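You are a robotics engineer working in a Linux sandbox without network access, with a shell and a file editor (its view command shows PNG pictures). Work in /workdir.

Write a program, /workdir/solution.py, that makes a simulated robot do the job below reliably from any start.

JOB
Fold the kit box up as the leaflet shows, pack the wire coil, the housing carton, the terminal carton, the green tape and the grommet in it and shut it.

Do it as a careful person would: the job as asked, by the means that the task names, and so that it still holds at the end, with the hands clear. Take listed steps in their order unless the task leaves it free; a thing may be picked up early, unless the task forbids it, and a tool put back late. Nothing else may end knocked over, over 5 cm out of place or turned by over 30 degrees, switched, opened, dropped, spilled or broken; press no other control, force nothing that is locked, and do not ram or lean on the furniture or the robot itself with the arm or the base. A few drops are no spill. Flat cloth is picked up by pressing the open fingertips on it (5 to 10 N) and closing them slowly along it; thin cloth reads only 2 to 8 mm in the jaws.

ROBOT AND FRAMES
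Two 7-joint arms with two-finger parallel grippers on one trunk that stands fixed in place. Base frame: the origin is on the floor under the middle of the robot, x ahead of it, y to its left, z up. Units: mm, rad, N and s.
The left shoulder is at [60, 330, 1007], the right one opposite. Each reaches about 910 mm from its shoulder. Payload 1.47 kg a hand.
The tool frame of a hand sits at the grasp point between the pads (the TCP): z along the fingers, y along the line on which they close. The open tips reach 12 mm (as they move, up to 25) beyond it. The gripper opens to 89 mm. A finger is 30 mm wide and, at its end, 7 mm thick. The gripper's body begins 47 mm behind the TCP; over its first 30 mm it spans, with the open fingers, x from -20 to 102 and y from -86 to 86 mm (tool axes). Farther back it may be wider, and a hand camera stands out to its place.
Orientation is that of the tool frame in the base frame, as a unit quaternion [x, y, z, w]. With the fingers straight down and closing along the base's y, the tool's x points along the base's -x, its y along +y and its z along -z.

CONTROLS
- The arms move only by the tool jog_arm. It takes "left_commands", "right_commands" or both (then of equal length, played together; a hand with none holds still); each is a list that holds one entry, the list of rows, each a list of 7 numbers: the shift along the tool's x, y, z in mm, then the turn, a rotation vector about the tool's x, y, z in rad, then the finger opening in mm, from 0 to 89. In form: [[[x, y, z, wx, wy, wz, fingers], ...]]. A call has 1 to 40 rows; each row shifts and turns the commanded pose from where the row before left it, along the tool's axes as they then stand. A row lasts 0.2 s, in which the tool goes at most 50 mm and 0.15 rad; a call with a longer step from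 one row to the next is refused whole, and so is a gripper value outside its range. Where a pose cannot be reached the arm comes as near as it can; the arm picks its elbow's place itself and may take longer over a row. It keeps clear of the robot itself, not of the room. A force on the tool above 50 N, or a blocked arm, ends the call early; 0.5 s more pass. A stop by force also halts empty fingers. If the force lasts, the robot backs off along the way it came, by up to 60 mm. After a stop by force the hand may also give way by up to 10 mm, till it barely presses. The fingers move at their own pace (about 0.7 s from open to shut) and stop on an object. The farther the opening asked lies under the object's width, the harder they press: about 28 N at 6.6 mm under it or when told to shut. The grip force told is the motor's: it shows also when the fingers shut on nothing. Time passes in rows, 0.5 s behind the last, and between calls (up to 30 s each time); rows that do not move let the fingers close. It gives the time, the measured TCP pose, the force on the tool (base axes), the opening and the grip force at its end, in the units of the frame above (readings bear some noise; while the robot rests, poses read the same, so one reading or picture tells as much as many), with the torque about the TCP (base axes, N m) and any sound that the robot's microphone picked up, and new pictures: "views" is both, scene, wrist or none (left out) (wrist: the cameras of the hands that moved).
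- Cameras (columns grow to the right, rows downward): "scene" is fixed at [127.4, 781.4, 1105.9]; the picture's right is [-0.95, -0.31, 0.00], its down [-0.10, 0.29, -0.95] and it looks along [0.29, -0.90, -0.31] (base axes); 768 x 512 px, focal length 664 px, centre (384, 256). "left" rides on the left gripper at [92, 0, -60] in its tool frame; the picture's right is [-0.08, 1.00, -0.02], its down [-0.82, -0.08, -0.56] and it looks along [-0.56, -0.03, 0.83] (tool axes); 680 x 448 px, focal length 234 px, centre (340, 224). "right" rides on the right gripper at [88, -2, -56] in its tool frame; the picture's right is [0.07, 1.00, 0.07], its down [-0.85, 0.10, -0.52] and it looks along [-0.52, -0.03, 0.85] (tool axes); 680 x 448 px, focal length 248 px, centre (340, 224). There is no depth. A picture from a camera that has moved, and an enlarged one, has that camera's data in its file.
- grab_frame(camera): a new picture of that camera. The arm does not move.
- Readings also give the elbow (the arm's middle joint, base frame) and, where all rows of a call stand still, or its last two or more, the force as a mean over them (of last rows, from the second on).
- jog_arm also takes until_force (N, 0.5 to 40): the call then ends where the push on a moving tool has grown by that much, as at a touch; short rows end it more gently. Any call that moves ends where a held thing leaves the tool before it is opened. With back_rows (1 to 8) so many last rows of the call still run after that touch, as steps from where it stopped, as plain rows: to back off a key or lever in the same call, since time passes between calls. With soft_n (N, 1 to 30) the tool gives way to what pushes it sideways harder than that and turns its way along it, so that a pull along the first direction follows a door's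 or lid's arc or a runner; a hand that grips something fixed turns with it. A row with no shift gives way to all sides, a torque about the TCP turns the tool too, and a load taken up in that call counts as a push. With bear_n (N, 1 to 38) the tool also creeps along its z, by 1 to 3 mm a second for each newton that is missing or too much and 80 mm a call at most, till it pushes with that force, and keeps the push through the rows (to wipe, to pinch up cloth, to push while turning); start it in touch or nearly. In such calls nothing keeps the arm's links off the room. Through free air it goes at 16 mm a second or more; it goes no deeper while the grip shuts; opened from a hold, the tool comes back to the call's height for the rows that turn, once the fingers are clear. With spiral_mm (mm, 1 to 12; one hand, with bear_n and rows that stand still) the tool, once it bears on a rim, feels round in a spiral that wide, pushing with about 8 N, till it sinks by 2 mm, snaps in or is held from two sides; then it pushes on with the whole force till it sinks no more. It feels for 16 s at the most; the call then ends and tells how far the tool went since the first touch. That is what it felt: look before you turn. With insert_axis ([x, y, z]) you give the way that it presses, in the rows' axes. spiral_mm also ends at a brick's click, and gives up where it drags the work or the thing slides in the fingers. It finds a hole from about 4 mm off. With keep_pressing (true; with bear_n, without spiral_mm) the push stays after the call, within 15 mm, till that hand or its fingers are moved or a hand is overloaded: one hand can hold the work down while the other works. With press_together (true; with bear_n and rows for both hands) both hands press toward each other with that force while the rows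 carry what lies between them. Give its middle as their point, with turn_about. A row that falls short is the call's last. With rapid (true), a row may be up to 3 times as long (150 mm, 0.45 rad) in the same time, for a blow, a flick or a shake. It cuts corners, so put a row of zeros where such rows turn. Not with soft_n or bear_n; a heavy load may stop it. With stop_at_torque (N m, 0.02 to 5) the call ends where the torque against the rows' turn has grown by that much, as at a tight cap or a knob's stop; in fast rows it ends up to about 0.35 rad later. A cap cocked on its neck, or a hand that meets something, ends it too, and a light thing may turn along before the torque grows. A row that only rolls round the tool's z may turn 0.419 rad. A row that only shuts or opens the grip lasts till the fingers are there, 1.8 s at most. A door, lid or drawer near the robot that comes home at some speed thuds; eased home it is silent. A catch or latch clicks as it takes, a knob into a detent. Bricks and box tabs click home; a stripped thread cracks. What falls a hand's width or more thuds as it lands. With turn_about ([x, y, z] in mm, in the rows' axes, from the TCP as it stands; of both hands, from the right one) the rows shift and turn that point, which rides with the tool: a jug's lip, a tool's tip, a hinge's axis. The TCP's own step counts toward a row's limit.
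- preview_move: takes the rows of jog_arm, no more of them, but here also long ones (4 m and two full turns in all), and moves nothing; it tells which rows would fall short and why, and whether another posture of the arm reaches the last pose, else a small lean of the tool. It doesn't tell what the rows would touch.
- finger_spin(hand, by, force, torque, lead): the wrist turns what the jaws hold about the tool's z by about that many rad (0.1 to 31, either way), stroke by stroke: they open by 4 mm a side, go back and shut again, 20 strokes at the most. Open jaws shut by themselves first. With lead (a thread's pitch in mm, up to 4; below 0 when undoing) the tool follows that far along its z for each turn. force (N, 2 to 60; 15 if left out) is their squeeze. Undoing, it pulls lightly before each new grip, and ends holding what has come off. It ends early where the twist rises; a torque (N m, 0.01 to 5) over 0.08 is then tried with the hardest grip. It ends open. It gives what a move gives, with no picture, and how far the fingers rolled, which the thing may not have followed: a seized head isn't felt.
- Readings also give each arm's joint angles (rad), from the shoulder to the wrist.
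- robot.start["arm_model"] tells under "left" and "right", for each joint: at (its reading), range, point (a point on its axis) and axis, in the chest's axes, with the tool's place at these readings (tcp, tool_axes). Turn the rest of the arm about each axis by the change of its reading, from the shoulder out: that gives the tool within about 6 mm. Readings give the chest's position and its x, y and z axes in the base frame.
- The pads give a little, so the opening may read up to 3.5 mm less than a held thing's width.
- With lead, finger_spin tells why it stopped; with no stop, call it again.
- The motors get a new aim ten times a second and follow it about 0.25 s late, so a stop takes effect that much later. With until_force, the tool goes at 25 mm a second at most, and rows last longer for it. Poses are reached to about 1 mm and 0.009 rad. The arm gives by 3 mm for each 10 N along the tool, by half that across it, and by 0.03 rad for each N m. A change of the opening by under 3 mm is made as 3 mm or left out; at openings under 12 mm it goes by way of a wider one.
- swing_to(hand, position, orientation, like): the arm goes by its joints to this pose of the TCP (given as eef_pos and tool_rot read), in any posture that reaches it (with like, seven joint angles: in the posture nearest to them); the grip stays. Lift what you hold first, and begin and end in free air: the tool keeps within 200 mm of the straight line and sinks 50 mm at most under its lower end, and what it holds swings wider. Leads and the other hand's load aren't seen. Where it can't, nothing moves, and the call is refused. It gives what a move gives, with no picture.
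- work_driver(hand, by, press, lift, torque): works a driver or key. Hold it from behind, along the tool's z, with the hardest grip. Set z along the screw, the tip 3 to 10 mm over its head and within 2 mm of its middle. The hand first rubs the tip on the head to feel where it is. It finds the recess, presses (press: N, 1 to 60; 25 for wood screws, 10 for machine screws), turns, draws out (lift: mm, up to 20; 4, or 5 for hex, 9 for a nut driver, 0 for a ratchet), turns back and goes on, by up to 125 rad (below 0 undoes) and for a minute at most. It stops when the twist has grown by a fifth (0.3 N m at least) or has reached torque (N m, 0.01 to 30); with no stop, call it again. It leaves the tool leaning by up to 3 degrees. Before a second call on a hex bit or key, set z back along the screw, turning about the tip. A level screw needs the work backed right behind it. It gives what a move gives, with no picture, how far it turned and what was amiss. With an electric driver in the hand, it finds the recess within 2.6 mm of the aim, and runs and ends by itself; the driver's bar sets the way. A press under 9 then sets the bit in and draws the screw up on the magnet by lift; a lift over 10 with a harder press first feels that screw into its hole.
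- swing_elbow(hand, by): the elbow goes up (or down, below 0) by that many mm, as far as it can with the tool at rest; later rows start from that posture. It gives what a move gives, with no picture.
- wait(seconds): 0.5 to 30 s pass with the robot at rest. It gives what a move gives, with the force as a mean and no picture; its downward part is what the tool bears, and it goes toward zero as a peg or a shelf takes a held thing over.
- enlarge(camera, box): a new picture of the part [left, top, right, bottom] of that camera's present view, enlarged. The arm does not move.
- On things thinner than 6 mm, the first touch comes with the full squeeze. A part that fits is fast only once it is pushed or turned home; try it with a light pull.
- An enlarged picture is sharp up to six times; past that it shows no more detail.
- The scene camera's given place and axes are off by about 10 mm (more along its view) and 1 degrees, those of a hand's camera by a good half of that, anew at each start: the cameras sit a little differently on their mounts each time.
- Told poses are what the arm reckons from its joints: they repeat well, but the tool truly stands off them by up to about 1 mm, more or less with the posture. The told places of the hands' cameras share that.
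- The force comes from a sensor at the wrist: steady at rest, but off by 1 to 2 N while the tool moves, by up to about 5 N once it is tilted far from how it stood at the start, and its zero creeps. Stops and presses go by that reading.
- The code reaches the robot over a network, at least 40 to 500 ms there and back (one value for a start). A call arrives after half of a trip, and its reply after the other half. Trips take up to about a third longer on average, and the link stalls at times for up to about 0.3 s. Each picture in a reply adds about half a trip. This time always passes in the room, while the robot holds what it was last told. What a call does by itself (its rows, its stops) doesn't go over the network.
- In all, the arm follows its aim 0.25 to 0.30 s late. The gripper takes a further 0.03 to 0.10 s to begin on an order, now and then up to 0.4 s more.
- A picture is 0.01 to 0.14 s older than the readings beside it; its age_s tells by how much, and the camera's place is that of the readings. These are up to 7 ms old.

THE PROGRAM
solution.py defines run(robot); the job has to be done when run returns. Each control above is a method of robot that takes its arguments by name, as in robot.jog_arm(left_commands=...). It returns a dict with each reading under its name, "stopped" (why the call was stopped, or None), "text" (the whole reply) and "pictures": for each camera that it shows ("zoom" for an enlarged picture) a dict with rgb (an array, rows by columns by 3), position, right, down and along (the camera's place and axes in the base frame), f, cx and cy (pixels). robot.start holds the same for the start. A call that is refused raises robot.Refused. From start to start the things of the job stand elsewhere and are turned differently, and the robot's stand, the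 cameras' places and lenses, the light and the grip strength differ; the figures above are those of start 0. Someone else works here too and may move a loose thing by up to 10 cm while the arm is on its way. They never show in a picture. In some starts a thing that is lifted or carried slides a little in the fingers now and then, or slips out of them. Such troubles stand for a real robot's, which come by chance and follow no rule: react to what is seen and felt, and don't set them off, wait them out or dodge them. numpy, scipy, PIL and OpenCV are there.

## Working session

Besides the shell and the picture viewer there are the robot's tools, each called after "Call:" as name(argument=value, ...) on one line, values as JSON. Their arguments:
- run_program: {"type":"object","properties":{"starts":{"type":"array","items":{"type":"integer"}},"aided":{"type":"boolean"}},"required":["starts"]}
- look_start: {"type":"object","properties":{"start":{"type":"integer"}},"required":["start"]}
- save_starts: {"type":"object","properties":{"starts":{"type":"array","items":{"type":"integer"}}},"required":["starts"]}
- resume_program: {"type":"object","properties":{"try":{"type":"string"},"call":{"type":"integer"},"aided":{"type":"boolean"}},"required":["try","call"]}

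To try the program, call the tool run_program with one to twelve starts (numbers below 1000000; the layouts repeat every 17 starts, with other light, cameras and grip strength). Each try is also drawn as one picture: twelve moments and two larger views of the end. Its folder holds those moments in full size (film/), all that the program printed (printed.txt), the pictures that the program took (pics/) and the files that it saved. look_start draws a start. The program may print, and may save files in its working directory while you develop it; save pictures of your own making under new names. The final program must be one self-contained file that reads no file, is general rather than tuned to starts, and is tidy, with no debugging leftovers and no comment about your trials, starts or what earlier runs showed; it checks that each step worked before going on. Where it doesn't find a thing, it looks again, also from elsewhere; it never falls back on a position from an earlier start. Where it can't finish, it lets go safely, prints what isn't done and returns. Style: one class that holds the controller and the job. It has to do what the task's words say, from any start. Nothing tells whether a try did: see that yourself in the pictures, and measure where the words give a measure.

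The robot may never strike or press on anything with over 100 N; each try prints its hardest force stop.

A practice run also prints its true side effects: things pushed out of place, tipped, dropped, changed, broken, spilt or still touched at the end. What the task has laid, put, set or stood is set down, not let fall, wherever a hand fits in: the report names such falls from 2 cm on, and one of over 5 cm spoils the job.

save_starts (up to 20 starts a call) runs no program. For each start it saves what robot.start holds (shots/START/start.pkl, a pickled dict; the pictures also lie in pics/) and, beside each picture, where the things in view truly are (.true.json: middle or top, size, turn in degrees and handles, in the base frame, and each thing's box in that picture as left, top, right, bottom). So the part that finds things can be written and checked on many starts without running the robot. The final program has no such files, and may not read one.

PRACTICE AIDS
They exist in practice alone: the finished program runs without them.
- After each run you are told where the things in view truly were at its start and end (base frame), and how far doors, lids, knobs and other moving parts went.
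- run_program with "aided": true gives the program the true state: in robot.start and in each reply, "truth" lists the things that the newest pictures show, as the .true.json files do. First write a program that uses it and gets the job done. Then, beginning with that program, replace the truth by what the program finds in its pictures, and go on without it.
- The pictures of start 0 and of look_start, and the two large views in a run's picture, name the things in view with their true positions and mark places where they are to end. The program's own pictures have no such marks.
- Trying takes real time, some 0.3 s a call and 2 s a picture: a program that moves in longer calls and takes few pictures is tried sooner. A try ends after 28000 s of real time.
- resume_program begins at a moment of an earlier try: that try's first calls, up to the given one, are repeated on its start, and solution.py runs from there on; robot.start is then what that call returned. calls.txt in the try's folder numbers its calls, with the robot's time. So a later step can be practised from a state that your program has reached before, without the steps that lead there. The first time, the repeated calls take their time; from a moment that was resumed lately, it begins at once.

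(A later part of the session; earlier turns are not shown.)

Call:
run_program(starts=[52,53,54,55,56,58,59,60,61,62,64,65], aided=true)

```text
start 52: the program ran to its end; ended at 757 s after 311 calls; force stops 0; side effects: none; picture: runs/065_start52/film.png
truly, at the start (base frame, mm): kit box middle [516.0, -93.0, 744.0], turned 45.0 degrees; wire coil middle [699.0, -402.0, 751.0]; kit box inside top [515.0, -92.0, 746.0], turned 45.0 degrees; housing carton middle [433.0, -319.0, 758.0], turned 107.0 degrees; terminal carton middle [459.0, 356.0, 756.0], turned -65.0 degrees; green tape middle [466.0, -395.0, 752.0], turned -146.0 degrees; grommet middle [595.0, 370.0, 755.0], turned -174.0 degrees; kit box left front ear middle [519.0, -263.0, 744.0], turned to -0.0 degrees (shut 90.0, open 0.0); kit box inner wall middle [642.0, -221.0, 744.0], turned to -0.0 degrees (shut 90.0, open 0.0); kit box wall top middle [622.0, -201.0, 744.0], turned to -0.0 degrees (shut 90.0, open 0.0); kit box front wall middle [602.0, -180.0, 744.0], turned to -0.0 degrees (shut 90.0, open 0.0); kit box right back ear middle [514.0, 76.0, 744.0], turned to 0.0 degrees (shut 90.0, open 0.0); kit box right lid wing middle [422.0, 155.0, 744.0], turned to 0.0 degrees (shut 90.0, open 0.0); kit box back wall middle [430.0, -6.0, 744.0], turned to -0.0 degrees (shut 90.0, open 0.0); kit box lid middle [348.0, 77.0, 744.0], turned to -0.0 degrees (shut 90.0, open 0.0); kit box left side middle [433.0, -175.0, 744.0], turned to 0.0 degrees (shut 90.0, open 0.0)
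truly, at the end (base frame, mm): kit box middle [509.0, -93.0, 744.0], turned 9.0 degrees; housing carton middle [544.0, -39.0, 761.0], turned -81.0 degrees; terminal carton middle [473.0, -147.0, 759.0], turned -171.0 degrees; green tape middle [471.0, -88.0, 755.0], turned -67.0 degrees; grommet middle [478.0, -33.0, 758.0], turned 109.0 degrees; kit box wall top middle [523.0, -185.0, 795.0], turned to 91.2 degrees (shut 90.0, open 0.0); kit box front wall middle [523.0, -189.0, 770.0], turned to 89.5 degrees (shut 90.0, open 0.0); kit box inner wall middle [522.0, -182.0, 770.0], turned to 88.0 degrees (shut 90.0, open 0.0); kit box lid middle [490.0, 28.0, 875.0], turned to 44.7 degrees (shut 90.0, open 0.0); kit box lid flap middle [495.0, 0.0, 968.0], turned to 78.2 degrees (shut 90.0, open 0.0); kit box left lid wing middle [407.0, -5.0, 876.0], turned to 88.0 degrees (shut 90.0, open 0.0); kit box right lid wing middle [580.0, 21.0, 876.0], turned to 88.2 degrees (shut 90.0, open 0.0); kit box right side middle [599.0, -79.0, 770.0], turned to 91.0 degrees (shut 90.0, open 0.0); kit box back wall middle [492.0, 19.0, 764.0], turned to 49.9 degrees (shut 90.0, open 0.0); kit box left side middle [418.0, -107.0, 770.0], turned to 90.5 degrees (shut 90.0, open 0.0); kit box left back ear middle [433.0, -9.0, 769.0], turned to 87.6 degrees (shut 90.0, open 0.0)
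truly, parts that move: kit box left front ear turns from 90 (shut) to 0 (open) degrees: -0 at the start, -40.8 to 152.7 on the way, 89.6 at the end; kit box inner wall turns from 90 (shut) to 0 (open) degrees: -0 at the start, -0 to 109.3 on the way, 88 at the end; kit box wall top turns from 90 (shut) to 0 (open) degrees: -0 at the start, -0 to 97.6 on the way, 91.2 at the end; kit box front wall turns from 90 (shut) to 0 (open) degrees: -0 at the start, -0 to 90.5 on the way, 89.5 at the end; kit box right back ear turns from 90 (shut) to 0 (open) degrees: 0 at the start, -60.3 to 156.9 on the way, 88.2 at the end; kit box right lid wing turns from 90 (shut) to 0 (open) degrees: 0 at the start, -0.2 to 148.2 on the way, 88.2 at the end; kit box back wall turns from 90 (shut) to 0 (open) degrees: -0 at the start, -0 to 87.5 on the way, 49.9 at the end; kit box lid turns from 90 (shut) to 0 (open) degrees: -0 at the start, -1.8 to 76.4 on the way, 44.7 at the end
FAILED 310 RuntimeError('the lid did not shut') ['shut', 'insist']
survey:32 lay_out:68 fold_sides:103 fold_front:142 fold_back:166 fold_lid:186 pack:267 elbow -493

start 53: the program ran to its end; ended at 832 s after 328 calls; force stops 0; side effects: none; picture: runs/065_start53/film.png
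truly, at the start (base frame, mm): kit box middle [533.0, -202.0, 735.0], turned -17.0 degrees; wire coil middle [719.0, -567.0, 742.0]; kit box inside top [533.0, -201.0, 737.0], turned -17.0 degrees; housing carton middle [651.0, 191.0, 749.0], turned 66.0 degrees; terminal carton middle [534.0, -542.0, 747.0], turned 20.0 degrees; green tape middle [436.0, -467.0, 743.0], turned 23.0 degrees; grommet middle [432.0, 13.0, 748.0], turned -151.0 degrees; kit box left back ear middle [456.0, -52.0, 735.0], turned to 0.0 degrees (shut 90.0, open 0.0); kit box left lid wing middle [500.0, 61.0, 735.0], turned to 0.0 degrees (shut 90.0, open 0.0); kit box back wall middle [568.0, -85.0, 735.0], turned to -0.0 degrees (shut 90.0, open 0.0); kit box left side middle [420.0, -168.0, 735.0], turned to 0.0 degrees (shut 90.0, open 0.0); kit box lid middle [602.0, 27.0, 735.0], turned to 0.0 degrees (shut 90.0, open 0.0); kit box inner wall middle [481.0, -374.0, 735.0], turned to 0.0 degrees (shut 90.0, open 0.0); kit box right back ear middle [680.0, -119.0, 735.0], turned to 0.0 degrees (shut 90.0, open 0.0); kit box wall top middle [489.0, -347.0, 735.0], turned to -0.0 degrees (shut 90.0, open 0.0); kit box right lid wing middle [705.0, -1.0, 735.0], turned to 0.0 degrees (shut 90.0, open 0.0)
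truly, at the end (base frame, mm): kit box middle [518.0, -121.0, 735.0], turned -11.0 degrees; housing carton middle [571.0, -83.0, 752.0], turned -101.0 degrees; terminal carton middle [461.0, -158.0, 750.0], turned -11.0 degrees; green tape middle [484.0, -101.0, 746.0], turned 102.0 degrees; grommet middle [511.0, -53.0, 751.0], turned 106.0 degrees; kit box lid flap middle [559.0, 87.0, 942.0], turned to 75.5 degrees (shut 90.0, open 0.0); kit box wall top middle [500.0, -212.0, 786.0], turned to 88.9 degrees (shut 90.0, open 0.0); kit box lid middle [553.0, 57.0, 849.0], turned to 17.7 degrees (shut 90.0, open 0.0); kit box front wall middle [499.0, -216.0, 761.0], turned to 89.5 degrees (shut 90.0, open 0.0); kit box inner wall middle [501.0, -209.0, 761.0], turned to 90.3 degrees (shut 90.0, open 0.0); kit box left lid wing middle [464.0, 58.0, 862.0], turned to 88.3 degrees (shut 90.0, open 0.0); kit box right lid wing middle [637.0, 24.0, 862.0], turned to 87.8 degrees (shut 90.0, open 0.0); kit box right side middle [607.0, -138.0, 761.0], turned to 91.4 degrees (shut 90.0, open 0.0); kit box back wall middle [541.0, -7.0, 752.0], turned to 42.0 degrees (shut 90.0, open 0.0); kit box left side middle [428.0, -103.0, 761.0], turned to 89.8 degrees (shut 90.0, open 0.0); kit box left back ear middle [475.0, -16.0, 761.0], turned to 87.9 degrees (shut 90.0, open 0.0)
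truly, parts that move: kit box left back ear turns from 90 (shut) to 0 (open) degrees: 0 at the start, -37.3 to 155.2 on the way, 87.9 at the end; kit box left lid wing turns from 90 (shut) to 0 (open) degrees: 0 at the start, 0 to 148.3 on the way, 88.3 at the end; kit box back wall turns from 90 (shut) to 0 (open) degrees: -0 at the start, -0 to 87.6 on the way, 42 at the end; kit box left side turns from 90 (shut) to 0 (open) degrees: 0 at the start, 0 to 148.9 on the way, 89.8 at the end; kit box lid turns from 90 (shut) to 0 (open) degrees: 0 at the start, -1.7 to 39.8 on the way, 17.7 at the end; kit box inner wall turns from 90 (shut) to 0 (open) degrees: 0 at the start, 0 to 109.3 on the way, 90.3 at the end; kit box right back ear turns from 90 (shut) to 0 (open) degrees: 0 at the start, -64.7 to 155.2 on the way, 88 at the end; kit box wall top turns from 90 (shut) to 0 (open) degrees: -0 at the start, -0 to 91.4 on the way, 88.9 at the end
FAILED 327 RuntimeError('the lid did not shut') ['shut', 'insist']
survey:33 lay_out:85 fold_sides:120 fold_front:159 fold_back:183 fold_lid:203 pack:286 elbow -419

start 54: the program ran to its end; ended at 832 s after 346 calls; force stops 0; side effects: none; picture: runs/065_start54/film.png
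truly, at the start (base frame, mm): kit box middle [632.0, -16.0, 739.0], turned 14.0 degrees; wire coil middle [782.0, -339.0, 746.0]; kit box inside top [632.0, -14.0, 741.0], turned 14.0 degrees; housing carton middle [647.0, 395.0, 754.0], turned -138.0 degrees; terminal carton middle [592.0, -336.0, 751.0], turned -95.0 degrees; green tape middle [503.0, -273.0, 747.0], turned -140.0 degrees; grommet middle [424.0, 349.0, 750.0], turned 51.0 degrees; kit box left front ear middle [548.0, -163.0, 739.0], turned to -0.0 degrees (shut 90.0, open 0.0); kit box inner wall middle [675.0, -190.0, 739.0], turned to 0.0 degrees (shut 90.0, open 0.0); kit box wall top middle [668.0, -163.0, 739.0], turned to -0.0 degrees (shut 90.0, open 0.0); kit box front wall middle [661.0, -135.0, 739.0], turned to -0.0 degrees (shut 90.0, open 0.0); kit box left lid wing middle [470.0, 194.0, 739.0], turned to 0.0 degrees (shut 90.0, open 0.0); kit box left back ear middle [489.0, 75.0, 739.0], turned to 0.0 degrees (shut 90.0, open 0.0); kit box left side middle [518.0, -44.0, 739.0], turned to 0.0 degrees (shut 90.0, open 0.0); kit box lid middle [575.0, 217.0, 739.0], turned to 0.0 degrees (shut 90.0, open 0.0); kit box right front ear middle [775.0, -107.0, 739.0], turned to -0.0 degrees (shut 90.0, open 0.0)
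truly, at the end (base frame, mm): kit box middle [542.0, 47.0, 739.0], turned 11.0 degrees; wire coil middle [584.0, 20.0, 749.0]; kit box inside top [542.0, 49.0, 741.0], turned 11.0 degrees; housing carton middle [577.0, 102.0, 757.0], turned 101.0 degrees; terminal carton middle [507.0, -8.0, 754.0], turned -169.0 degrees; green tape middle [501.0, 52.0, 750.0], turned -82.0 degrees; grommet middle [509.0, 106.0, 753.0], turned -49.0 degrees; kit box wall top middle [560.0, -44.0, 790.0], turned to 90.3 degrees (shut 90.0, open 0.0); kit box front wall middle [560.0, -48.0, 765.0], turned to 89.4 degrees (shut 90.0, open 0.0); kit box inner wall middle [559.0, -41.0, 765.0], turned to 88.9 degrees (shut 90.0, open 0.0); kit box lid middle [519.0, 167.0, 870.0], turned to 44.6 degrees (shut 90.0, open 0.0); kit box left lid wing middle [437.0, 131.0, 871.0], turned to 87.7 degrees (shut 90.0, open 0.0); kit box lid flap middle [524.0, 140.0, 963.0], turned to 78.4 degrees (shut 90.0, open 0.0); kit box right lid wing middle [609.0, 164.0, 871.0], turned to 87.8 degrees (shut 90.0, open 0.0); kit box right side middle [631.0, 65.0, 765.0], turned to 90.8 degrees (shut 90.0, open 0.0); kit box back wall middle [521.0, 159.0, 759.0], turned to 49.9 degrees (shut 90.0, open 0.0)
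truly, parts that move: kit box left front ear turns from 90 (shut) to 0 (open) degrees: -0 at the start, -41 to 153.5 on the way, 89.6 at the end; kit box inner wall turns from 90 (shut) to 0 (open) degrees: 0 at the start, 0 to 109 on the way, 88.9 at the end; kit box wall top turns from 90 (shut) to 0 (open) degrees: -0 at the start, -0 to 97.6 on the way, 90.3 at the end; kit box front wall turns from 90 (shut) to 0 (open) degrees: -0 at the start, -0 to 90.5 on the way, 89.4 at the end; kit box left lid wing turns from 90 (shut) to 0 (open) degrees: 0 at the start, 0 to 148.4 on the way, 87.7 at the end; kit box left back ear turns from 90 (shut) to 0 (open) degrees: 0 at the start, -41 to 155.5 on the way, 87.8 at the end; kit box left side turns from 90 (shut) to 0 (open) degrees: 0 at the start, 0 to 149.8 on the way, 90.7 at the end; kit box lid turns from 90 (shut) to 0 (open) degrees: 0 at the start, -1.6 to 76.4 on the way, 44.6 at the end
FAILED 345 RuntimeError('the lid did not shut') ['shut', 'insist']
survey:32 lay_out:71 fold_sides:107 fold_front:147 fold_back:171 fold_lid:191 pack:301 elbow -454

start 55: the program ran to its end; ended at 747 s after 315 calls; force stops 0; side effects: none; picture: runs/065_start55/film.png
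truly, at the start (base frame, mm): kit box middle [556.0, -80.0, 750.0], turned 23.0 degrees; wire coil middle [608.0, -414.0, 757.0]; kit box inside top [555.0, -78.0, 751.0], turned 23.0 degrees; housing carton middle [492.0, -360.0, 764.0], turned -99.0 degrees; terminal carton middle [645.0, 347.0, 760.0], turned 113.0 degrees; green tape middle [809.0, -270.0, 758.0], turned 142.0 degrees; grommet middle [517.0, 314.0, 762.0], turned 78.0 degrees; kit box left front ear middle [495.0, -238.0, 750.0], turned to -0.0 degrees (shut 90.0, open 0.0); kit box left lid wing middle [364.0, 103.0, 750.0], turned to 0.0 degrees (shut 90.0, open 0.0); kit box left side middle [448.0, -125.0, 750.0], turned to 0.0 degrees (shut 90.0, open 0.0); kit box left back ear middle [401.0, -13.0, 750.0], turned to 0.0 degrees (shut 90.0, open 0.0); kit box lid middle [464.0, 141.0, 750.0], turned to 0.0 degrees (shut 90.0, open 0.0); kit box front wall middle [603.0, -193.0, 750.0], turned to -0.0 degrees (shut 90.0, open 0.0); kit box wall top middle [614.0, -219.0, 750.0], turned to -0.0 degrees (shut 90.0, open 0.0); kit box back wall middle [509.0, 33.0, 750.0], turned to -0.0 degrees (shut 90.0, open 0.0); kit box inner wall middle [625.0, -246.0, 750.0], turned to -0.0 degrees (shut 90.0, open 0.0)
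truly, at the end (base frame, mm): kit box middle [535.0, 12.0, 750.0], turned 13.0 degrees; wire coil middle [578.0, -16.0, 760.0]; kit box inside top [535.0, 14.0, 751.0], turned 13.0 degrees; housing carton middle [567.0, 68.0, 767.0], turned -77.0 degrees; terminal carton middle [503.0, -45.0, 763.0], turned -167.0 degrees; green tape middle [495.0, 16.0, 761.0], turned -141.0 degrees; grommet middle [499.0, 70.0, 765.0], turned -10.0 degrees; kit box wall top middle [556.0, -79.0, 801.0], turned to 92.1 degrees (shut 90.0, open 0.0); kit box front wall middle [557.0, -82.0, 775.0], turned to 89.5 degrees (shut 90.0, open 0.0); kit box inner wall middle [555.0, -75.0, 775.0], turned to 87.1 degrees (shut 90.0, open 0.0); kit box lid middle [508.0, 132.0, 880.0], turned to 44.5 degrees (shut 90.0, open 0.0); kit box lid flap middle [514.0, 105.0, 974.0], turned to 78.2 degrees (shut 90.0, open 0.0); kit box left lid wing middle [427.0, 92.0, 882.0], turned to 87.0 degrees (shut 90.0, open 0.0); kit box right lid wing middle [598.0, 132.0, 882.0], turned to 86.8 degrees (shut 90.0, open 0.0); kit box right side middle [624.0, 32.0, 775.0], turned to 90.3 degrees (shut 90.0, open 0.0); kit box back wall middle [510.0, 122.0, 769.0], turned to 49.7 degrees (shut 90.0, open 0.0)
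truly, parts that move: kit box left front ear turns from 90 (shut) to 0 (open) degrees: -0 at the start, -39.6 to 154.1 on the way, 89.6 at the end; kit box left lid wing turns from 90 (shut) to 0 (open) degrees: 0 at the start, 0 to 147.9 on the way, 87 at the end; kit box left side turns from 90 (shut) to 0 (open) degrees: 0 at the start, 0 to 149.5 on the way, 90.3 at the end; kit box left back ear turns from 90 (shut) to 0 (open) degrees: 0 at the start, -39.5 to 158 on the way, 88.2 at the end; kit box lid turns from 90 (shut) to 0 (open) degrees: 0 at the start, -1.9 to 76.4 on the way, 44.5 at the end; kit box front wall turns from 90 (shut) to 0 (open) degrees: -0 at the start, -0 to 90.5 on the way, 89.5 at the end; kit box wall top turns from 90 (shut) to 0 (open) degrees: -0 at the start, -0 to 97.1 on the way, 92.1 at the end; kit box back wall turns from 90 (shut) to 0 (open) degrees: -0 at the start, -0 to 87.4 on the way, 49.7 at the end
FAILED 314 RuntimeError('the lid did not shut') ['shut', 'insist']
survey:32 lay_out:58 fold_sides:94 fold_front:134 fold_back:158 fold_lid:178 pack:270 elbow -471

start 56: the program ran to its end; ended at 1052 s after 538 calls; force stops 0; side effects: none; picture: runs/065_start56/film.png
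truly, at the start (base frame, mm): kit box middle [552.0, -131.0, 741.0], turned 1.0 degrees; wire coil middle [787.0, -381.0, 749.0]; kit box inside top [552.0, -130.0, 743.0], turned 1.0 degrees; housing carton middle [712.0, 313.0, 755.0], turned -57.0 degrees; terminal carton middle [438.0, -343.0, 753.0], turned 130.0 degrees; green tape middle [542.0, -540.0, 750.0], turned 53.0 degrees; grommet middle [448.0, 308.0, 752.0], turned 115.0 degrees; kit box inner wall middle [555.0, -311.0, 741.0], turned to 0.0 degrees (shut 90.0, open 0.0); kit box left lid wing middle [440.0, 109.0, 741.0], turned to 0.0 degrees (shut 90.0, open 0.0); kit box wall top middle [554.0, -282.0, 741.0], turned to -0.0 degrees (shut 90.0, open 0.0); kit box lid middle [548.0, 108.0, 741.0], turned to 0.0 degrees (shut 90.0, open 0.0); kit box front wall middle [554.0, -254.0, 741.0], turned to -0.0 degrees (shut 90.0, open 0.0); kit box left back ear middle [433.0, -12.0, 741.0], turned to 0.0 degrees (shut 90.0, open 0.0); kit box left front ear middle [437.0, -256.0, 741.0], turned to -0.0 degrees (shut 90.0, open 0.0); kit box back wall middle [550.0, -9.0, 741.0], turned to -0.0 degrees (shut 90.0, open 0.0); kit box lid flap middle [546.0, 220.0, 741.0], turned to 0.0 degrees (shut 90.0, open 0.0)
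truly, at the end (base frame, mm): kit box middle [516.0, 61.0, 741.0], turned -1.0 degrees; wire coil middle [462.0, 12.0, 752.0]; kit box inside top [516.0, 63.0, 743.0], turned -1.0 degrees; housing carton middle [561.0, 108.0, 758.0], turned 89.0 degrees; terminal carton middle [449.0, -219.0, 753.0], turned 152.0 degrees; green tape middle [542.0, -540.0, 750.0], turned 53.0 degrees; grommet middle [412.0, 306.0, 752.0], turned 118.0 degrees; kit box wall top middle [515.0, -32.0, 792.0], turned to 91.7 degrees (shut 90.0, open 0.0); kit box inner wall middle [515.0, -28.0, 767.0], turned to 87.5 degrees (shut 90.0, open 0.0); kit box left side middle [425.0, 63.0, 767.0], turned to 90.1 degrees (shut 90.0, open 0.0); kit box front wall middle [515.0, -35.0, 767.0], turned to 89.5 degrees (shut 90.0, open 0.0); kit box right front ear middle [577.0, -33.0, 767.0], turned to 89.6 degrees (shut 90.0, open 0.0); kit box right side middle [608.0, 60.0, 767.0], turned to 90.1 degrees (shut 90.0, open 0.0); kit box left back ear middle [454.0, 157.0, 767.0], turned to 86.9 degrees (shut 90.0, open 0.0); kit box right back ear middle [580.0, 154.0, 767.0], turned to 89.9 degrees (shut 90.0, open 0.0); kit box back wall middle [518.0, 184.0, 744.0], turned to 5.4 degrees (shut 90.0, open 0.0)
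truly, parts that move: kit box inner wall turns from 90 (shut) to 0 (open) degrees: 0 at the start, 0 to 109.1 on the way, 87.5 at the end; kit box left lid wing turns from 90 (shut) to 0 (open) degrees: 0 at the start, -0.1 to 147.9 on the way, 87.9 at the end; kit box wall top turns from 90 (shut) to 0 (open) degrees: -0 at the start, -0 to 97.2 on the way, 91.7 at the end; kit box lid turns from 90 (shut) to 0 (open) degrees: 0 at the start, -6 to 11 on the way, -2.2 at the end; kit box front wall turns from 90 (shut) to 0 (open) degrees: -0 at the start, -0 to 90.5 on the way, 89.5 at the end; kit box left back ear turns from 90 (shut) to 0 (open) degrees: 0 at the start, -39.3 to 156.3 on the way, 86.9 at the end; kit box left front ear turns from 90 (shut) to 0 (open) degrees: -0 at the start, -39.3 to 153.5 on the way, 89.6 at the end; kit box back wall turns from 90 (shut) to 0 (open) degrees: -0 at the start, -0 to 9.4 on the way, 5.4 at the end
FAILED 537 RuntimeError('the terminal carton did not get into the box') ['pack', 'g', 'pack_part']
survey:32 lay_out:58 fold_sides:94 fold_front:133 fold_back:162 fold_lid:183 elbow -429

start 58: the program ran to its end; ended at 751 s after 293 calls; force stops 0; side effects: none; picture: runs/065_start58/film.png
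truly, at the start (base frame, mm): kit box middle [580.0, -76.0, 734.0], turned 3.0 degrees; wire coil middle [751.0, -288.0, 741.0]; kit box inside top [580.0, -75.0, 736.0], turned 3.0 degrees; housing carton middle [676.0, 358.0, 748.0], turned -13.0 degrees; terminal carton middle [443.0, -284.0, 746.0], turned 124.0 degrees; green tape middle [461.0, -438.0, 743.0], turned -103.0 degrees; grommet middle [830.0, 240.0, 747.0], turned -85.0 degrees; kit box left back ear middle [456.0, 38.0, 734.0], turned to 0.0 degrees (shut 90.0, open 0.0); kit box left lid wing middle [459.0, 160.0, 734.0], turned to 0.0 degrees (shut 90.0, open 0.0); kit box back wall middle [573.0, 46.0, 734.0], turned to -0.0 degrees (shut 90.0, open 0.0); kit box lid middle [566.0, 162.0, 734.0], turned to 0.0 degrees (shut 90.0, open 0.0); kit box left side middle [463.0, -83.0, 734.0], turned to 0.0 degrees (shut 90.0, open 0.0); kit box left front ear middle [470.0, -206.0, 734.0], turned to -0.0 degrees (shut 90.0, open 0.0); kit box lid flap middle [559.0, 275.0, 734.0], turned to 0.0 degrees (shut 90.0, open 0.0); kit box inner wall middle [590.0, -256.0, 734.0], turned to 0.0 degrees (shut 90.0, open 0.0); kit box wall top middle [589.0, -227.0, 734.0], turned to -0.0 degrees (shut 90.0, open 0.0)
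truly, at the end (base frame, mm): kit box middle [538.0, -71.0, 734.0], turned -10.0 degrees; wire coil middle [566.0, -114.0, 744.0]; kit box inside top [538.0, -69.0, 736.0], turned -10.0 degrees; housing carton middle [588.0, -32.0, 751.0], turned -100.0 degrees; terminal carton middle [485.0, -109.0, 749.0], turned 170.0 degrees; green tape middle [461.0, -438.0, 743.0], turned -103.0 degrees; grommet middle [830.0, 240.0, 747.0], turned -85.0 degrees; kit box left lid wing middle [492.0, 178.0, 776.0], turned to 88.2 degrees (shut 90.0, open 0.0); kit box lid flap middle [594.0, 253.0, 790.0], turned to 78.1 degrees (shut 90.0, open 0.0); kit box left back ear middle [492.0, 31.0, 760.0], turned to 89.8 degrees (shut 90.0, open 0.0); kit box lid middle [578.0, 163.0, 756.0], turned to -1.3 degrees (shut 90.0, open 0.0); kit box wall top middle [522.0, -163.0, 785.0], turned to 89.0 degrees (shut 90.0, open 0.0); kit box right lid wing middle [665.0, 149.0, 776.0], turned to 87.4 degrees (shut 90.0, open 0.0); kit box back wall middle [558.0, 49.0, 738.0], turned to 9.6 degrees (shut 90.0, open 0.0); kit box front wall middle [521.0, -167.0, 760.0], turned to 89.4 degrees (shut 90.0, open 0.0); kit box inner wall middle [522.0, -160.0, 760.0], turned to 90.2 degrees (shut 90.0, open 0.0)
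truly, parts that move: kit box left back ear turns from 90 (shut) to 0 (open) degrees: 0 at the start, -37.4 to 157.9 on the way, 89.8 at the end; kit box left lid wing turns from 90 (shut) to 0 (open) degrees: 0 at the start, 0 to 148.1 on the way, 88.2 at the end; kit box back wall turns from 90 (shut) to 0 (open) degrees: -0 at the start, -0 to 9.6 on the way, 9.6 at the end; kit box lid turns from 90 (shut) to 0 (open) degrees: 0 at the start, -1.6 to 11.3 on the way, -1.3 at the end; kit box left side turns from 90 (shut) to 0 (open) degrees: 0 at the start, 0 to 148.9 on the way, 90.3 at the end; kit box left front ear turns from 90 (shut) to 0 (open) degrees: -0 at the start, -37.4 to 153.3 on the way, 89.6 at the end; kit box lid flap turns from 90 (shut) to 0 (open) degrees: 0 at the start, -30 to 132.1 on the way, 78.1 at the end; kit box inner wall turns from 90 (shut) to 0 (open) degrees: 0 at the start, 0 to 108.9 on the way, 90.2 at the end
FAILED 292 RuntimeError('the terminal carton does not keep still') ['pack', 'g', 'pack_part', 'g', 'inspect']
survey:32 lay_out:58 fold_sides:93 fold_front:132 fold_back:156 fold_lid:176 elbow -469

start 59: the program ran to its end; ended at 839 s after 348 calls; force stops 0; side effects: none; picture: runs/065_start59/film.png
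truly, at the start (base frame, mm): kit box middle [621.0, 25.0, 740.0], turned 50.0 degrees; wire coil middle [732.0, -230.0, 748.0]; kit box inside top [619.0, 26.0, 742.0], turned 50.0 degrees; housing carton middle [656.0, 462.0, 753.0], turned -53.0 degrees; terminal carton middle [494.0, 496.0, 752.0], turned 165.0 degrees; green tape middle [592.0, -418.0, 748.0], turned -101.0 degrees; grommet middle [584.0, -265.0, 753.0], turned -11.0 degrees; kit box right lid wing middle [505.0, 263.0, 740.0], turned to 0.0 degrees (shut 90.0, open 0.0); kit box lid middle [438.0, 180.0, 740.0], turned to -0.0 degrees (shut 90.0, open 0.0); kit box right back ear middle [604.0, 193.0, 740.0], turned to 0.0 degrees (shut 90.0, open 0.0); kit box back wall middle [528.0, 104.0, 740.0], turned to -0.0 degrees (shut 90.0, open 0.0); kit box lid flap middle [353.0, 252.0, 740.0], turned to 0.0 degrees (shut 90.0, open 0.0); kit box left lid wing middle [366.0, 100.0, 740.0], turned to 0.0 degrees (shut 90.0, open 0.0); kit box left back ear middle [452.0, 14.0, 740.0], turned to 0.0 degrees (shut 90.0, open 0.0); kit box right side middle [697.0, 114.0, 740.0], turned to 0.0 degrees (shut 90.0, open 0.0); kit box left side middle [545.0, -65.0, 740.0], turned to 0.0 degrees (shut 90.0, open 0.0)
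truly, at the end (base frame, mm): kit box middle [539.0, 84.0, 740.0], turned 8.0 degrees; wire coil middle [580.0, 52.0, 751.0]; kit box inside top [539.0, 86.0, 742.0], turned 8.0 degrees; housing carton middle [577.0, 136.0, 756.0], turned -82.0 degrees; terminal carton middle [502.0, 29.0, 755.0], turned -172.0 degrees; green tape middle [502.0, 90.0, 751.0], turned -14.0 degrees; grommet middle [509.0, 145.0, 756.0], turned 87.0 degrees; kit box wall top middle [552.0, -9.0, 792.0], turned to 89.1 degrees (shut 90.0, open 0.0); kit box front wall middle [553.0, -12.0, 766.0], turned to 89.5 degrees (shut 90.0, open 0.0); kit box inner wall middle [552.0, -5.0, 767.0], turned to 90.1 degrees (shut 90.0, open 0.0); kit box lid middle [522.0, 207.0, 871.0], turned to 43.9 degrees (shut 90.0, open 0.0); kit box lid flap middle [526.0, 180.0, 965.0], turned to 78.1 degrees (shut 90.0, open 0.0); kit box left lid wing middle [438.0, 174.0, 873.0], turned to 88.0 degrees (shut 90.0, open 0.0); kit box right lid wing middle [612.0, 199.0, 873.0], turned to 88.1 degrees (shut 90.0, open 0.0); kit box right side middle [630.0, 96.0, 766.0], turned to 90.6 degrees (shut 90.0, open 0.0); kit box back wall middle [524.0, 196.0, 760.0], turned to 49.7 degrees (shut 90.0, open 0.0)
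truly, parts that move: kit box right lid wing turns from 90 (shut) to 0 (open) degrees: 0 at the start, 0 to 148.6 on the way, 88.1 at the end; kit box lid turns from 90 (shut) to 0 (open) degrees: -0 at the start, -1.9 to 75.8 on the way, 43.9 at the end; kit box right back ear turns from 90 (shut) to 0 (open) degrees: 0 at the start, -62.7 to 156.8 on the way, 88.1 at the end; kit box back wall turns from 90 (shut) to 0 (open) degrees: -0 at the start, -0 to 87.1 on the way, 49.7 at the end; kit box lid flap turns from 90 (shut) to 0 (open) degrees: 0 at the start, -29.4 to 131.9 on the way, 78.1 at the end; kit box left lid wing turns from 90 (shut) to 0 (open) degrees: 0 at the start, -0.1 to 148.4 on the way, 88 at the end; kit box left back ear turns from 90 (shut) to 0 (open) degrees: 0 at the start, -36 to 153.2 on the way, 87.3 at the end; kit box right side turns from 90 (shut) to 0 (open) degrees: 0 at the start, 0 to 155.6 on the way, 90.6 at the end
FAILED 347 RuntimeError('the lid did not shut') ['shut', 'insist']
survey:32 lay_out:69 fold_sides:105 fold_front:145 fold_back:169 fold_lid:189 pack:301 elbow -404

start 60: the program ran to its end; ended at 833 s after 334 calls; force stops 0; side effects: none; picture: runs/065_start60/film.png
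truly, at the start (base frame, mm): kit box middle [565.0, -165.0, 732.0], turned 10.0 degrees; wire coil middle [582.0, -501.0, 739.0]; kit box inside top [565.0, -164.0, 733.0], turned 10.0 degrees; housing carton middle [472.0, 242.0, 746.0], turned -150.0 degrees; terminal carton middle [449.0, -457.0, 744.0], turned 106.0 degrees; green tape middle [357.0, 155.0, 740.0], turned -84.0 degrees; grommet middle [392.0, -245.0, 744.0], turned 4.0 degrees; kit box left lid wing middle [418.0, 56.0, 732.0], turned to 0.0 degrees (shut 90.0, open 0.0); kit box lid middle [524.0, 71.0, 732.0], turned to 0.0 degrees (shut 90.0, open 0.0); kit box lid flap middle [505.0, 181.0, 732.0], turned to 0.0 degrees (shut 90.0, open 0.0); kit box left back ear middle [429.0, -65.0, 732.0], turned to 0.0 degrees (shut 90.0, open 0.0); kit box back wall middle [544.0, -45.0, 732.0], turned to -0.0 degrees (shut 90.0, open 0.0); kit box right lid wing middle [629.0, 92.0, 732.0], turned to 0.0 degrees (shut 90.0, open 0.0); kit box right back ear middle [659.0, -25.0, 732.0], turned to 0.0 degrees (shut 90.0, open 0.0); kit box left front ear middle [471.0, -306.0, 732.0], turned to -0.0 degrees (shut 90.0, open 0.0); kit box left side middle [450.0, -185.0, 732.0], turned to 0.0 degrees (shut 90.0, open 0.0)
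truly, at the end (base frame, mm): kit box middle [495.0, -125.0, 732.0], turned 2.0 degrees; kit box inside top [495.0, -123.0, 733.0], turned 2.0 degrees; green tape middle [457.0, -115.0, 743.0], turned 170.0 degrees; kit box wall top middle [497.0, -218.0, 783.0], turned to 91.2 degrees (shut 90.0, open 0.0); kit box front wall middle [497.0, -222.0, 758.0], turned to 89.5 degrees (shut 90.0, open 0.0); kit box inner wall middle [497.0, -214.0, 758.0], turned to 88.0 degrees (shut 90.0, open 0.0); kit box lid flap middle [497.0, -210.0, 760.0], turned to 86.7 degrees (shut 90.0, open 0.0); kit box lid middle [494.0, -118.0, 782.0], turned to 93.0 degrees (shut 90.0, open 0.0); kit box left lid wing middle [407.0, -123.0, 762.0], turned to 88.4 degrees (shut 90.0, open 0.0); kit box left side middle [403.0, -127.0, 758.0], turned to 90.1 degrees (shut 90.0, open 0.0); kit box right lid wing middle [582.0, -118.0, 762.0], turned to 88.3 degrees (shut 90.0, open 0.0); kit box right side middle [586.0, -122.0, 758.0], turned to 90.6 degrees (shut 90.0, open 0.0)
truly, parts that move: kit box left lid wing turns from 90 (shut) to 0 (open) degrees: 0 at the start, 0 to 148.5 on the way, 88.4 at the end; kit box lid turns from 90 (shut) to 0 (open) degrees: 0 at the start, -1.9 to 93.3 on the way, 93 at the end; kit box lid flap turns from 90 (shut) to 0 (open) degrees: 0 at the start, -31.9 to 132.1 on the way, 86.7 at the end; kit box left back ear turns from 90 (shut) to 0 (open) degrees: 0 at the start, -36.5 to 153.2 on the way, 86.5 at the end; kit box back wall turns from 90 (shut) to 0 (open) degrees: -0 at the start, -0 to 87 on the way, 87 at the end; kit box right lid wing turns from 90 (shut) to 0 (open) degrees: 0 at the start, -0.2 to 148.2 on the way, 88.3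 at the end; kit box right back ear turns from 90 (shut) to 0 (open) degrees: 0 at the start, -57.8 to 154.1 on the way, 86.8 at the end; kit box left front ear turns from 90 (shut) to 0 (open) degrees: -0 at the start, -36.6 to 152.2 on the way, 89.6 at the end
survey:32 lay_out:104 fold_sides:141 fold_front:180 fold_back:204 fold_lid:224 pack:307 shut:330 let_go:333 elbow -465

start 61: the program ran to its end; ended at 414 s after 202 calls; force stops 0; side effects: none; picture: runs/065_start61/film.png
truly, at the start (base frame, mm): kit box middle [640.0, -122.0, 733.0], turned 0.0 degrees; wire coil middle [808.0, -368.0, 740.0]; kit box inside top [640.0, -121.0, 735.0], turned 0.0 degrees; housing carton middle [557.0, -382.0, 748.0], turned 53.0 degrees; terminal carton middle [754.0, 329.0, 745.0], turned 173.0 degrees; green tape middle [532.0, 347.0, 741.0], turned 8.0 degrees; grommet middle [662.0, -473.0, 746.0], turned -11.0 degrees; kit box left lid wing middle [532.0, 120.0, 733.0], turned to 0.0 degrees (shut 90.0, open 0.0); kit box left back ear middle [522.0, -1.0, 733.0], turned to 0.0 degrees (shut 90.0, open 0.0); kit box lid middle [639.0, 117.0, 733.0], turned to 0.0 degrees (shut 90.0, open 0.0); kit box back wall middle [639.0, 0.0, 733.0], turned to -0.0 degrees (shut 90.0, open 0.0); kit box left side middle [523.0, -123.0, 733.0], turned to 0.0 degrees (shut 90.0, open 0.0); kit box lid flap middle [638.0, 229.0, 733.0], turned to 0.0 degrees (shut 90.0, open 0.0); kit box right lid wing middle [746.0, 121.0, 733.0], turned to 0.0 degrees (shut 90.0, open 0.0); kit box right back ear middle [756.0, 0.0, 733.0], turned to 0.0 degrees (shut 90.0, open 0.0)
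truly, at the end (base frame, mm): kit box middle [641.0, -123.0, 733.0], turned 0.0 degrees; kit box inside top [641.0, -121.0, 735.0], turned 0.0 degrees; housing carton middle [557.0, -382.0, 748.0], turned 53.0 degrees; terminal carton middle [735.0, 410.0, 745.0], turned 173.0 degrees; green tape middle [750.0, 335.0, 741.0], turned 2.0 degrees; kit box lid flap middle [638.0, 229.0, 733.0], turned to 0.0 degrees (shut 90.0, open 0.0); kit box right lid wing middle [746.0, 121.0, 733.0], turned to 0.0 degrees (shut 90.0, open 0.0); kit box lid middle [639.0, 117.0, 733.0], turned to -0.0 degrees (shut 90.0, open 0.0); kit box left lid wing middle [532.0, 119.0, 733.0], turned to 0.0 degrees (shut 90.0, open 0.0); kit box right back ear middle [757.0, 0.0, 733.0], turned to 0.0 degrees (shut 90.0, open 0.0); kit box left front ear middle [524.0, -246.0, 733.0], turned to 0.0 degrees (shut 90.0, open 0.0); kit box back wall middle [640.0, 0.0, 733.0], turned to 0.0 degrees (shut 90.0, open 0.0); kit box inner wall middle [642.0, -302.0, 733.0], turned to -0.0 degrees (shut 90.0, open 0.0); kit box wall top middle [642.0, -274.0, 733.0], turned to -0.0 degrees (shut 90.0, open 0.0); kit box front wall middle [641.0, -245.0, 733.0], turned to 0.0 degrees (shut 90.0, open 0.0); box leaflet middle [920.0, -39.0, 865.0], turned -93.0 degrees
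truly, parts that move: kit box left lid wing turns from 90 (shut) to 0 (open) degrees: 0 at the start, 0 to 0 on the way, 0 at the end; kit box left back ear turns from 90 (shut) to 0 (open) degrees: 0 at the start, 0 to 0 on the way, 0 at the end; kit box lid turns from 90 (shut) to 0 (open) degrees: 0 at the start, 0 to 0 on the way, -0 at the end; kit box back wall turns from 90 (shut) to 0 (open) degrees: -0 at the start, -0 to -0 on the way, 0 at the end; kit box left side turns from 90 (shut) to 0 (open) degrees: 0 at the start, 0 to 0 on the way, 0 at the end; kit box lid flap turns from 90 (shut) to 0 (open) degrees: 0 at the start, 0 to 0 on the way, 0 at the end; kit box right lid wing turns from 90 (shut) to 0 (open) degrees: 0 at the start, 0 to 0 on the way, 0 at the end; kit box right back ear turns from 90 (shut) to 0 (open) degrees: 0 at the start, 0 to 0 on the way, 0 at the end
FAILED 201 RuntimeError('the blank could not be brought into reach') ['lay_out']
survey:31 elbow -334

start 62: the program ran to its end; ended at 837 s after 308 calls; force stops 0; side effects: none; picture: runs/065_start62/film.png
truly, at the start (base frame, mm): kit box middle [457.0, -83.0, 739.0], turned -10.0 degrees; wire coil middle [693.0, -482.0, 745.0]; kit box inside top [458.0, -81.0, 740.0], turned -10.0 degrees; housing carton middle [404.0, -389.0, 751.0], turned -161.0 degrees; terminal carton middle [503.0, -369.0, 750.0], turned 25.0 degrees; green tape middle [423.0, 374.0, 747.0], turned -114.0 degrees; grommet middle [379.0, 298.0, 750.0], turned -173.0 degrees; kit box inner wall middle [425.0, -260.0, 739.0], turned to 0.0 degrees (shut 90.0, open 0.0); kit box wall top middle [430.0, -232.0, 739.0], turned to -0.0 degrees (shut 90.0, open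 0.0); spray bottle middle [399.0, -587.0, 872.0], turned -38.0 degrees; kit box front wall middle [435.0, -203.0, 739.0], turned to -0.0 degrees (shut 90.0, open 0.0); kit box left back ear middle [364.0, 58.0, 739.0], turned to 0.0 degrees (shut 90.0, open 0.0); kit box left lid wing middle [396.0, 175.0, 739.0], turned to 0.0 degrees (shut 90.0, open 0.0); kit box right front ear middle [551.0, -225.0, 739.0], turned to -0.0 degrees (shut 90.0, open 0.0); kit box left front ear middle [320.0, -183.0, 739.0], turned to -0.0 degrees (shut 90.0, open 0.0); kit box back wall middle [479.0, 37.0, 739.0], turned to -0.0 degrees (shut 90.0, open 0.0)
truly, at the end (base frame, mm): kit box middle [432.0, -66.0, 739.0], turned -2.0 degrees; wire coil middle [468.0, -104.0, 748.0]; kit box inside top [432.0, -65.0, 740.0], turned -2.0 degrees; housing carton middle [479.0, -22.0, 754.0], turned -92.0 degrees; terminal carton middle [385.0, -112.0, 753.0], turned -2.0 degrees; green tape middle [395.0, -53.0, 750.0], turned 125.0 degrees; grommet middle [411.0, -1.0, 753.0], turned 95.0 degrees; kit box wall top middle [429.0, -160.0, 790.0], turned to 93.6 degrees (shut 90.0, open 0.0); kit box front wall middle [429.0, -163.0, 765.0], turned to 89.5 degrees (shut 90.0, open 0.0); kit box inner wall middle [430.0, -156.0, 764.0], turned to 85.6 degrees (shut 90.0, open 0.0); kit box lid middle [436.0, 55.0, 869.0], turned to 45.1 degrees (shut 90.0, open 0.0); kit box lid flap middle [435.0, 26.0, 963.0], turned to 78.2 degrees (shut 90.0, open 0.0); kit box left lid wing middle [348.0, 37.0, 871.0], turned to 88.0 degrees (shut 90.0, open 0.0); kit box right lid wing middle [523.0, 32.0, 871.0], turned to 87.9 degrees (shut 90.0, open 0.0); kit box right side middle [523.0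, -69.0, 765.0], turned to 90.4 degrees (shut 90.0, open 0.0); kit box back wall middle [436.0, 47.0, 759.0], turned to 50.0 degrees (shut 90.0, open 0.0)
truly, parts that move: kit box inner wall turns from 90 (shut) to 0 (open) degrees: 0 at the start, 0 to 109.2 on the way, 85.6 at the end; kit box wall top turns from 90 (shut) to 0 (open) degrees: -0 at the start, -0 to 97.3 on the way, 93.6 at the end; kit box front wall turns from 90 (shut) to 0 (open) degrees: -0 at the start, -0 to 90.5 on the way, 89.5 at the end; kit box left back ear turns from 90 (shut) to 0 (open) degrees: 0 at the start, -36.6 to 155.6 on the way, 88.4 at the end; kit box left lid wing turns from 90 (shut) to 0 (open) degrees: 0 at the start, 0 to 148.3 on the way, 88 at the end; kit box right front ear turns from 90 (shut) to 0 (open) degrees: -0 at the start, -60.8 to 151.8 on the way, 89.6 at the end; kit box left front ear turns from 90 (shut) to 0 (open) degrees: -0 at the start, -36.6 to 154.6 on the way, 89.6 at the end; kit box back wall turns from 90 (shut) to 0 (open) degrees: -0 at the start, -0.1 to 86.9 on the way, 50 at the end
FAILED 307 RuntimeError('the lid did not shut') ['shut', 'insist']
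survey:33 lay_out:59 fold_sides:96 fold_front:135 fold_back:159 fold_lid:179 pack:262 elbow -582

start 64: the program ran to its end; ended at 770 s after 319 calls; force stops 0; side effects: none; picture: runs/065_start64/film.png
truly, at the start (base frame, mm): kit box middle [620.0, 151.0, 746.0], turned 174.0 degrees; wire coil middle [725.0, -274.0, 753.0]; kit box inside top [619.0, 150.0, 747.0], turned 174.0 degrees; housing carton middle [430.0, 286.0, 759.0], turned -70.0 degrees; terminal carton middle [598.0, 488.0, 757.0], turned -14.0 degrees; green tape middle [662.0, -431.0, 753.0], turned 104.0 degrees; grommet middle [540.0, -267.0, 758.0], turned -113.0 degrees; kit box right lid wing middle [487.0, -79.0, 746.0], turned to 0.0 degrees (shut 90.0, open 0.0); kit box right side middle [503.0, 164.0, 746.0], turned to 0.0 degrees (shut 90.0, open 0.0); kit box right front ear middle [516.0, 285.0, 746.0], turned to -0.0 degrees (shut 90.0, open 0.0); kit box lid flap middle [582.0, -199.0, 746.0], turned to 0.0 degrees (shut 90.0, open 0.0); kit box lid middle [594.0, -87.0, 746.0], turned to 0.0 degrees (shut 90.0, open 0.0); kit box right back ear middle [490.0, 43.0, 746.0], turned to 0.0 degrees (shut 90.0, open 0.0); kit box front wall middle [633.0, 273.0, 746.0], turned to -0.0 degrees (shut 90.0, open 0.0); kit box back wall middle [607.0, 30.0, 746.0], turned to -0.0 degrees (shut 90.0, open 0.0); kit box wall top middle [636.0, 302.0, 746.0], turned to -0.0 degrees (shut 90.0, open 0.0)
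truly, at the end (base frame, mm): kit box middle [510.0, 111.0, 746.0], turned 174.0 degrees; wire coil middle [550.0, 146.0, 756.0]; kit box inside top [510.0, 109.0, 747.0], turned 174.0 degrees; housing carton middle [550.0, 60.0, 762.0], turned -96.0 degrees; terminal carton middle [470.0, 163.0, 760.0], turned -6.0 degrees; green tape middle [472.0, 105.0, 756.0], turned -171.0 degrees; grommet middle [482.0, 51.0, 761.0], turned -35.0 degrees; kit box wall top middle [520.0, 204.0, 797.0], turned to 91.0 degrees (shut 90.0, open 0.0); kit box front wall middle [520.0, 207.0, 771.0], turned to 89.4 degrees (shut 90.0, open 0.0); kit box lid flap middle [519.0, 196.0, 775.0], turned to 87.1 degrees (shut 90.0, open 0.0); kit box inner wall middle [519.0, 200.0, 771.0], turned to 88.2 degrees (shut 90.0, open 0.0); kit box lid middle [509.0, 104.0, 796.0], turned to 92.6 degrees (shut 90.0, open 0.0); kit box right lid wing middle [422.0, 117.0, 776.0], turned to 88.1 degrees (shut 90.0, open 0.0); kit box right side middle [419.0, 121.0, 771.0], turned to 90.3 degrees (shut 90.0, open 0.0); spray bottle middle [795.0, -528.0, 879.0], turned -39.0 degrees; kit box left side middle [601.0, 101.0, 771.0], turned to 90.3 degrees (shut 90.0, open 0.0)
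truly, parts that move: kit box right lid wing turns from 90 (shut) to 0 (open) degrees: 0 at the start, 0 to 147.9 on the way, 88.1 at the end; kit box right side turns from 90 (shut) to 0 (open) degrees: 0 at the start, 0 to 150.1 on the way, 90.3 at the end; kit box right front ear turns from 90 (shut) to 0 (open) degrees: -0 at the start, -42.6 to 153.1 on the way, 89.6 at the end; kit box lid flap turns from 90 (shut) to 0 (open) degrees: 0 at the start, -30.2 to 131.6 on the way, 87.1 at the end; kit box lid turns from 90 (shut) to 0 (open) degrees: 0 at the start, -1.6 to 92.6 on the way, 92.6 at the end; kit box right back ear turns from 90 (shut) to 0 (open) degrees: 0 at the start, -42.6 to 156.6 on the way, 91.4 at the end; kit box front wall turns from 90 (shut) to 0 (open) degrees: -0 at the start, -0 to 90.5 on the way, 89.4 at the end; kit box back wall turns from 90 (shut) to 0 (open) degrees: -0 at the start, -0 to 87 on the way, 86.8 at the end
survey:33 lay_out:72 fold_sides:108 fold_front:147 fold_back:176 fold_lid:196 pack:278 shut:315 let_go:318 elbow -385

start 65: the program ran to its end; ended at 740 s after 289 calls; force stops 0; side effects: none; picture: runs/065_start65/film.png
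truly, at the start (base frame, mm): kit box middle [519.0, -129.0, 737.0], turned 11.0 degrees; wire coil middle [743.0, -302.0, 744.0]; kit box inside top [518.0, -128.0, 739.0], turned 11.0 degrees; housing carton middle [486.0, 390.0, 751.0], turned -69.0 degrees; terminal carton middle [545.0, -482.0, 749.0], turned -146.0 degrees; green tape middle [391.0, -397.0, 746.0], turned 91.0 degrees; grommet middle [602.0, 238.0, 749.0], turned 69.0 degrees; kit box inner wall middle [554.0, -305.0, 737.0], turned to 0.0 degrees (shut 90.0, open 0.0); kit box wall top middle [548.0, -278.0, 737.0], turned to -0.0 degrees (shut 90.0, open 0.0); kit box left front ear middle [428.0, -272.0, 737.0], turned to -0.0 degrees (shut 90.0, open 0.0); kit box front wall middle [542.0, -249.0, 737.0], turned to -0.0 degrees (shut 90.0, open 0.0); kit box left lid wing middle [366.0, 88.0, 737.0], turned to 0.0 degrees (shut 90.0, open 0.0); kit box left back ear middle [380.0, -33.0, 737.0], turned to 0.0 degrees (shut 90.0, open 0.0); kit box lid middle [472.0, 105.0, 737.0], turned to 0.0 degrees (shut 90.0, open 0.0); kit box back wall middle [495.0, -9.0, 737.0], turned to -0.0 degrees (shut 90.0, open 0.0); kit box right front ear middle [657.0, -227.0, 737.0], turned to -0.0 degrees (shut 90.0, open 0.0)
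truly, at the end (base frame, mm): kit box middle [497.0, -115.0, 737.0], turned 3.0 degrees; housing carton middle [538.0, -66.0, 754.0], turned -87.0 degrees; terminal carton middle [452.0, -165.0, 752.0], turned -177.0 degrees; green tape middle [458.0, -106.0, 749.0], turned 166.0 degrees; grommet middle [472.0, -52.0, 752.0], turned -104.0 degrees; kit box wall top middle [501.0, -209.0, 788.0], turned to 90.9 degrees (shut 90.0, open 0.0); kit box front wall middle [501.0, -212.0, 763.0], turned to 89.5 degrees (shut 90.0, open 0.0); kit box inner wall middle [501.0, -205.0, 763.0], turned to 88.3 degrees (shut 90.0, open 0.0); kit box lid middle [491.0, 7.0, 868.0], turned to 44.5 degrees (shut 90.0, open 0.0); kit box lid flap middle [493.0, -21.0, 961.0], turned to 78.3 degrees (shut 90.0, open 0.0); kit box left lid wing middle [404.0, -17.0, 869.0], turned to 87.0 degrees (shut 90.0, open 0.0); kit box right lid wing middle [580.0, -9.0, 869.0], turned to 87.7 degrees (shut 90.0, open 0.0); kit box right side middle [588.0, -111.0, 763.0], turned to 90.7 degrees (shut 90.0, open 0.0); kit box back wall middle [492.0, -2.0, 757.0], turned to 49.9 degrees (shut 90.0, open 0.0); kit box left side middle [406.0, -120.0, 763.0], turned to 90.6 degrees (shut 90.0, open 0.0); kit box left back ear middle [430.0, -24.0, 762.0], turned to 87.6 degrees (shut 90.0, open 0.0)
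truly, parts that move: kit box inner wall turns from 90 (shut) to 0 (open) degrees: 0 at the start, 0 to 109 on the way, 88.3 at the end; kit box wall top turns from 90 (shut) to 0 (open) degrees: -0 at the start, -0 to 96.7 on the way, 90.9 at the end; kit box left front ear turns from 90 (shut) to 0 (open) degrees: -0 at the start, -44.7 to 153.5 on the way, 89.6 at the end; kit box front wall turns from 90 (shut) to 0 (open) degrees: -0 at the start, -0 to 90.5 on the way, 89.5 at the end; kit box left lid wing turns from 90 (shut) to 0 (open) degrees: 0 at the start, -0.1 to 146.1 on the way, 87 at the end; kit box left back ear turns from 90 (shut) to 0 (open) degrees: 0 at the start, -44.7 to 155.3 on the way, 87.6 at the end; kit box lid turns from 90 (shut) to 0 (open) degrees: 0 at the start, -1.7 to 76.3 on the way, 44.5 at the end; kit box back wall turns from 90 (shut) to 0 (open) degrees: -0 at the start, -0 to 87.2 on the way, 49.9 at the end
FAILED 288 RuntimeError('the lid did not shut') ['shut', 'insist']
survey:32 lay_out:45 fold_sides:80 fold_front:119 fold_back:143 fold_lid:164 pack:245 elbow -502
```

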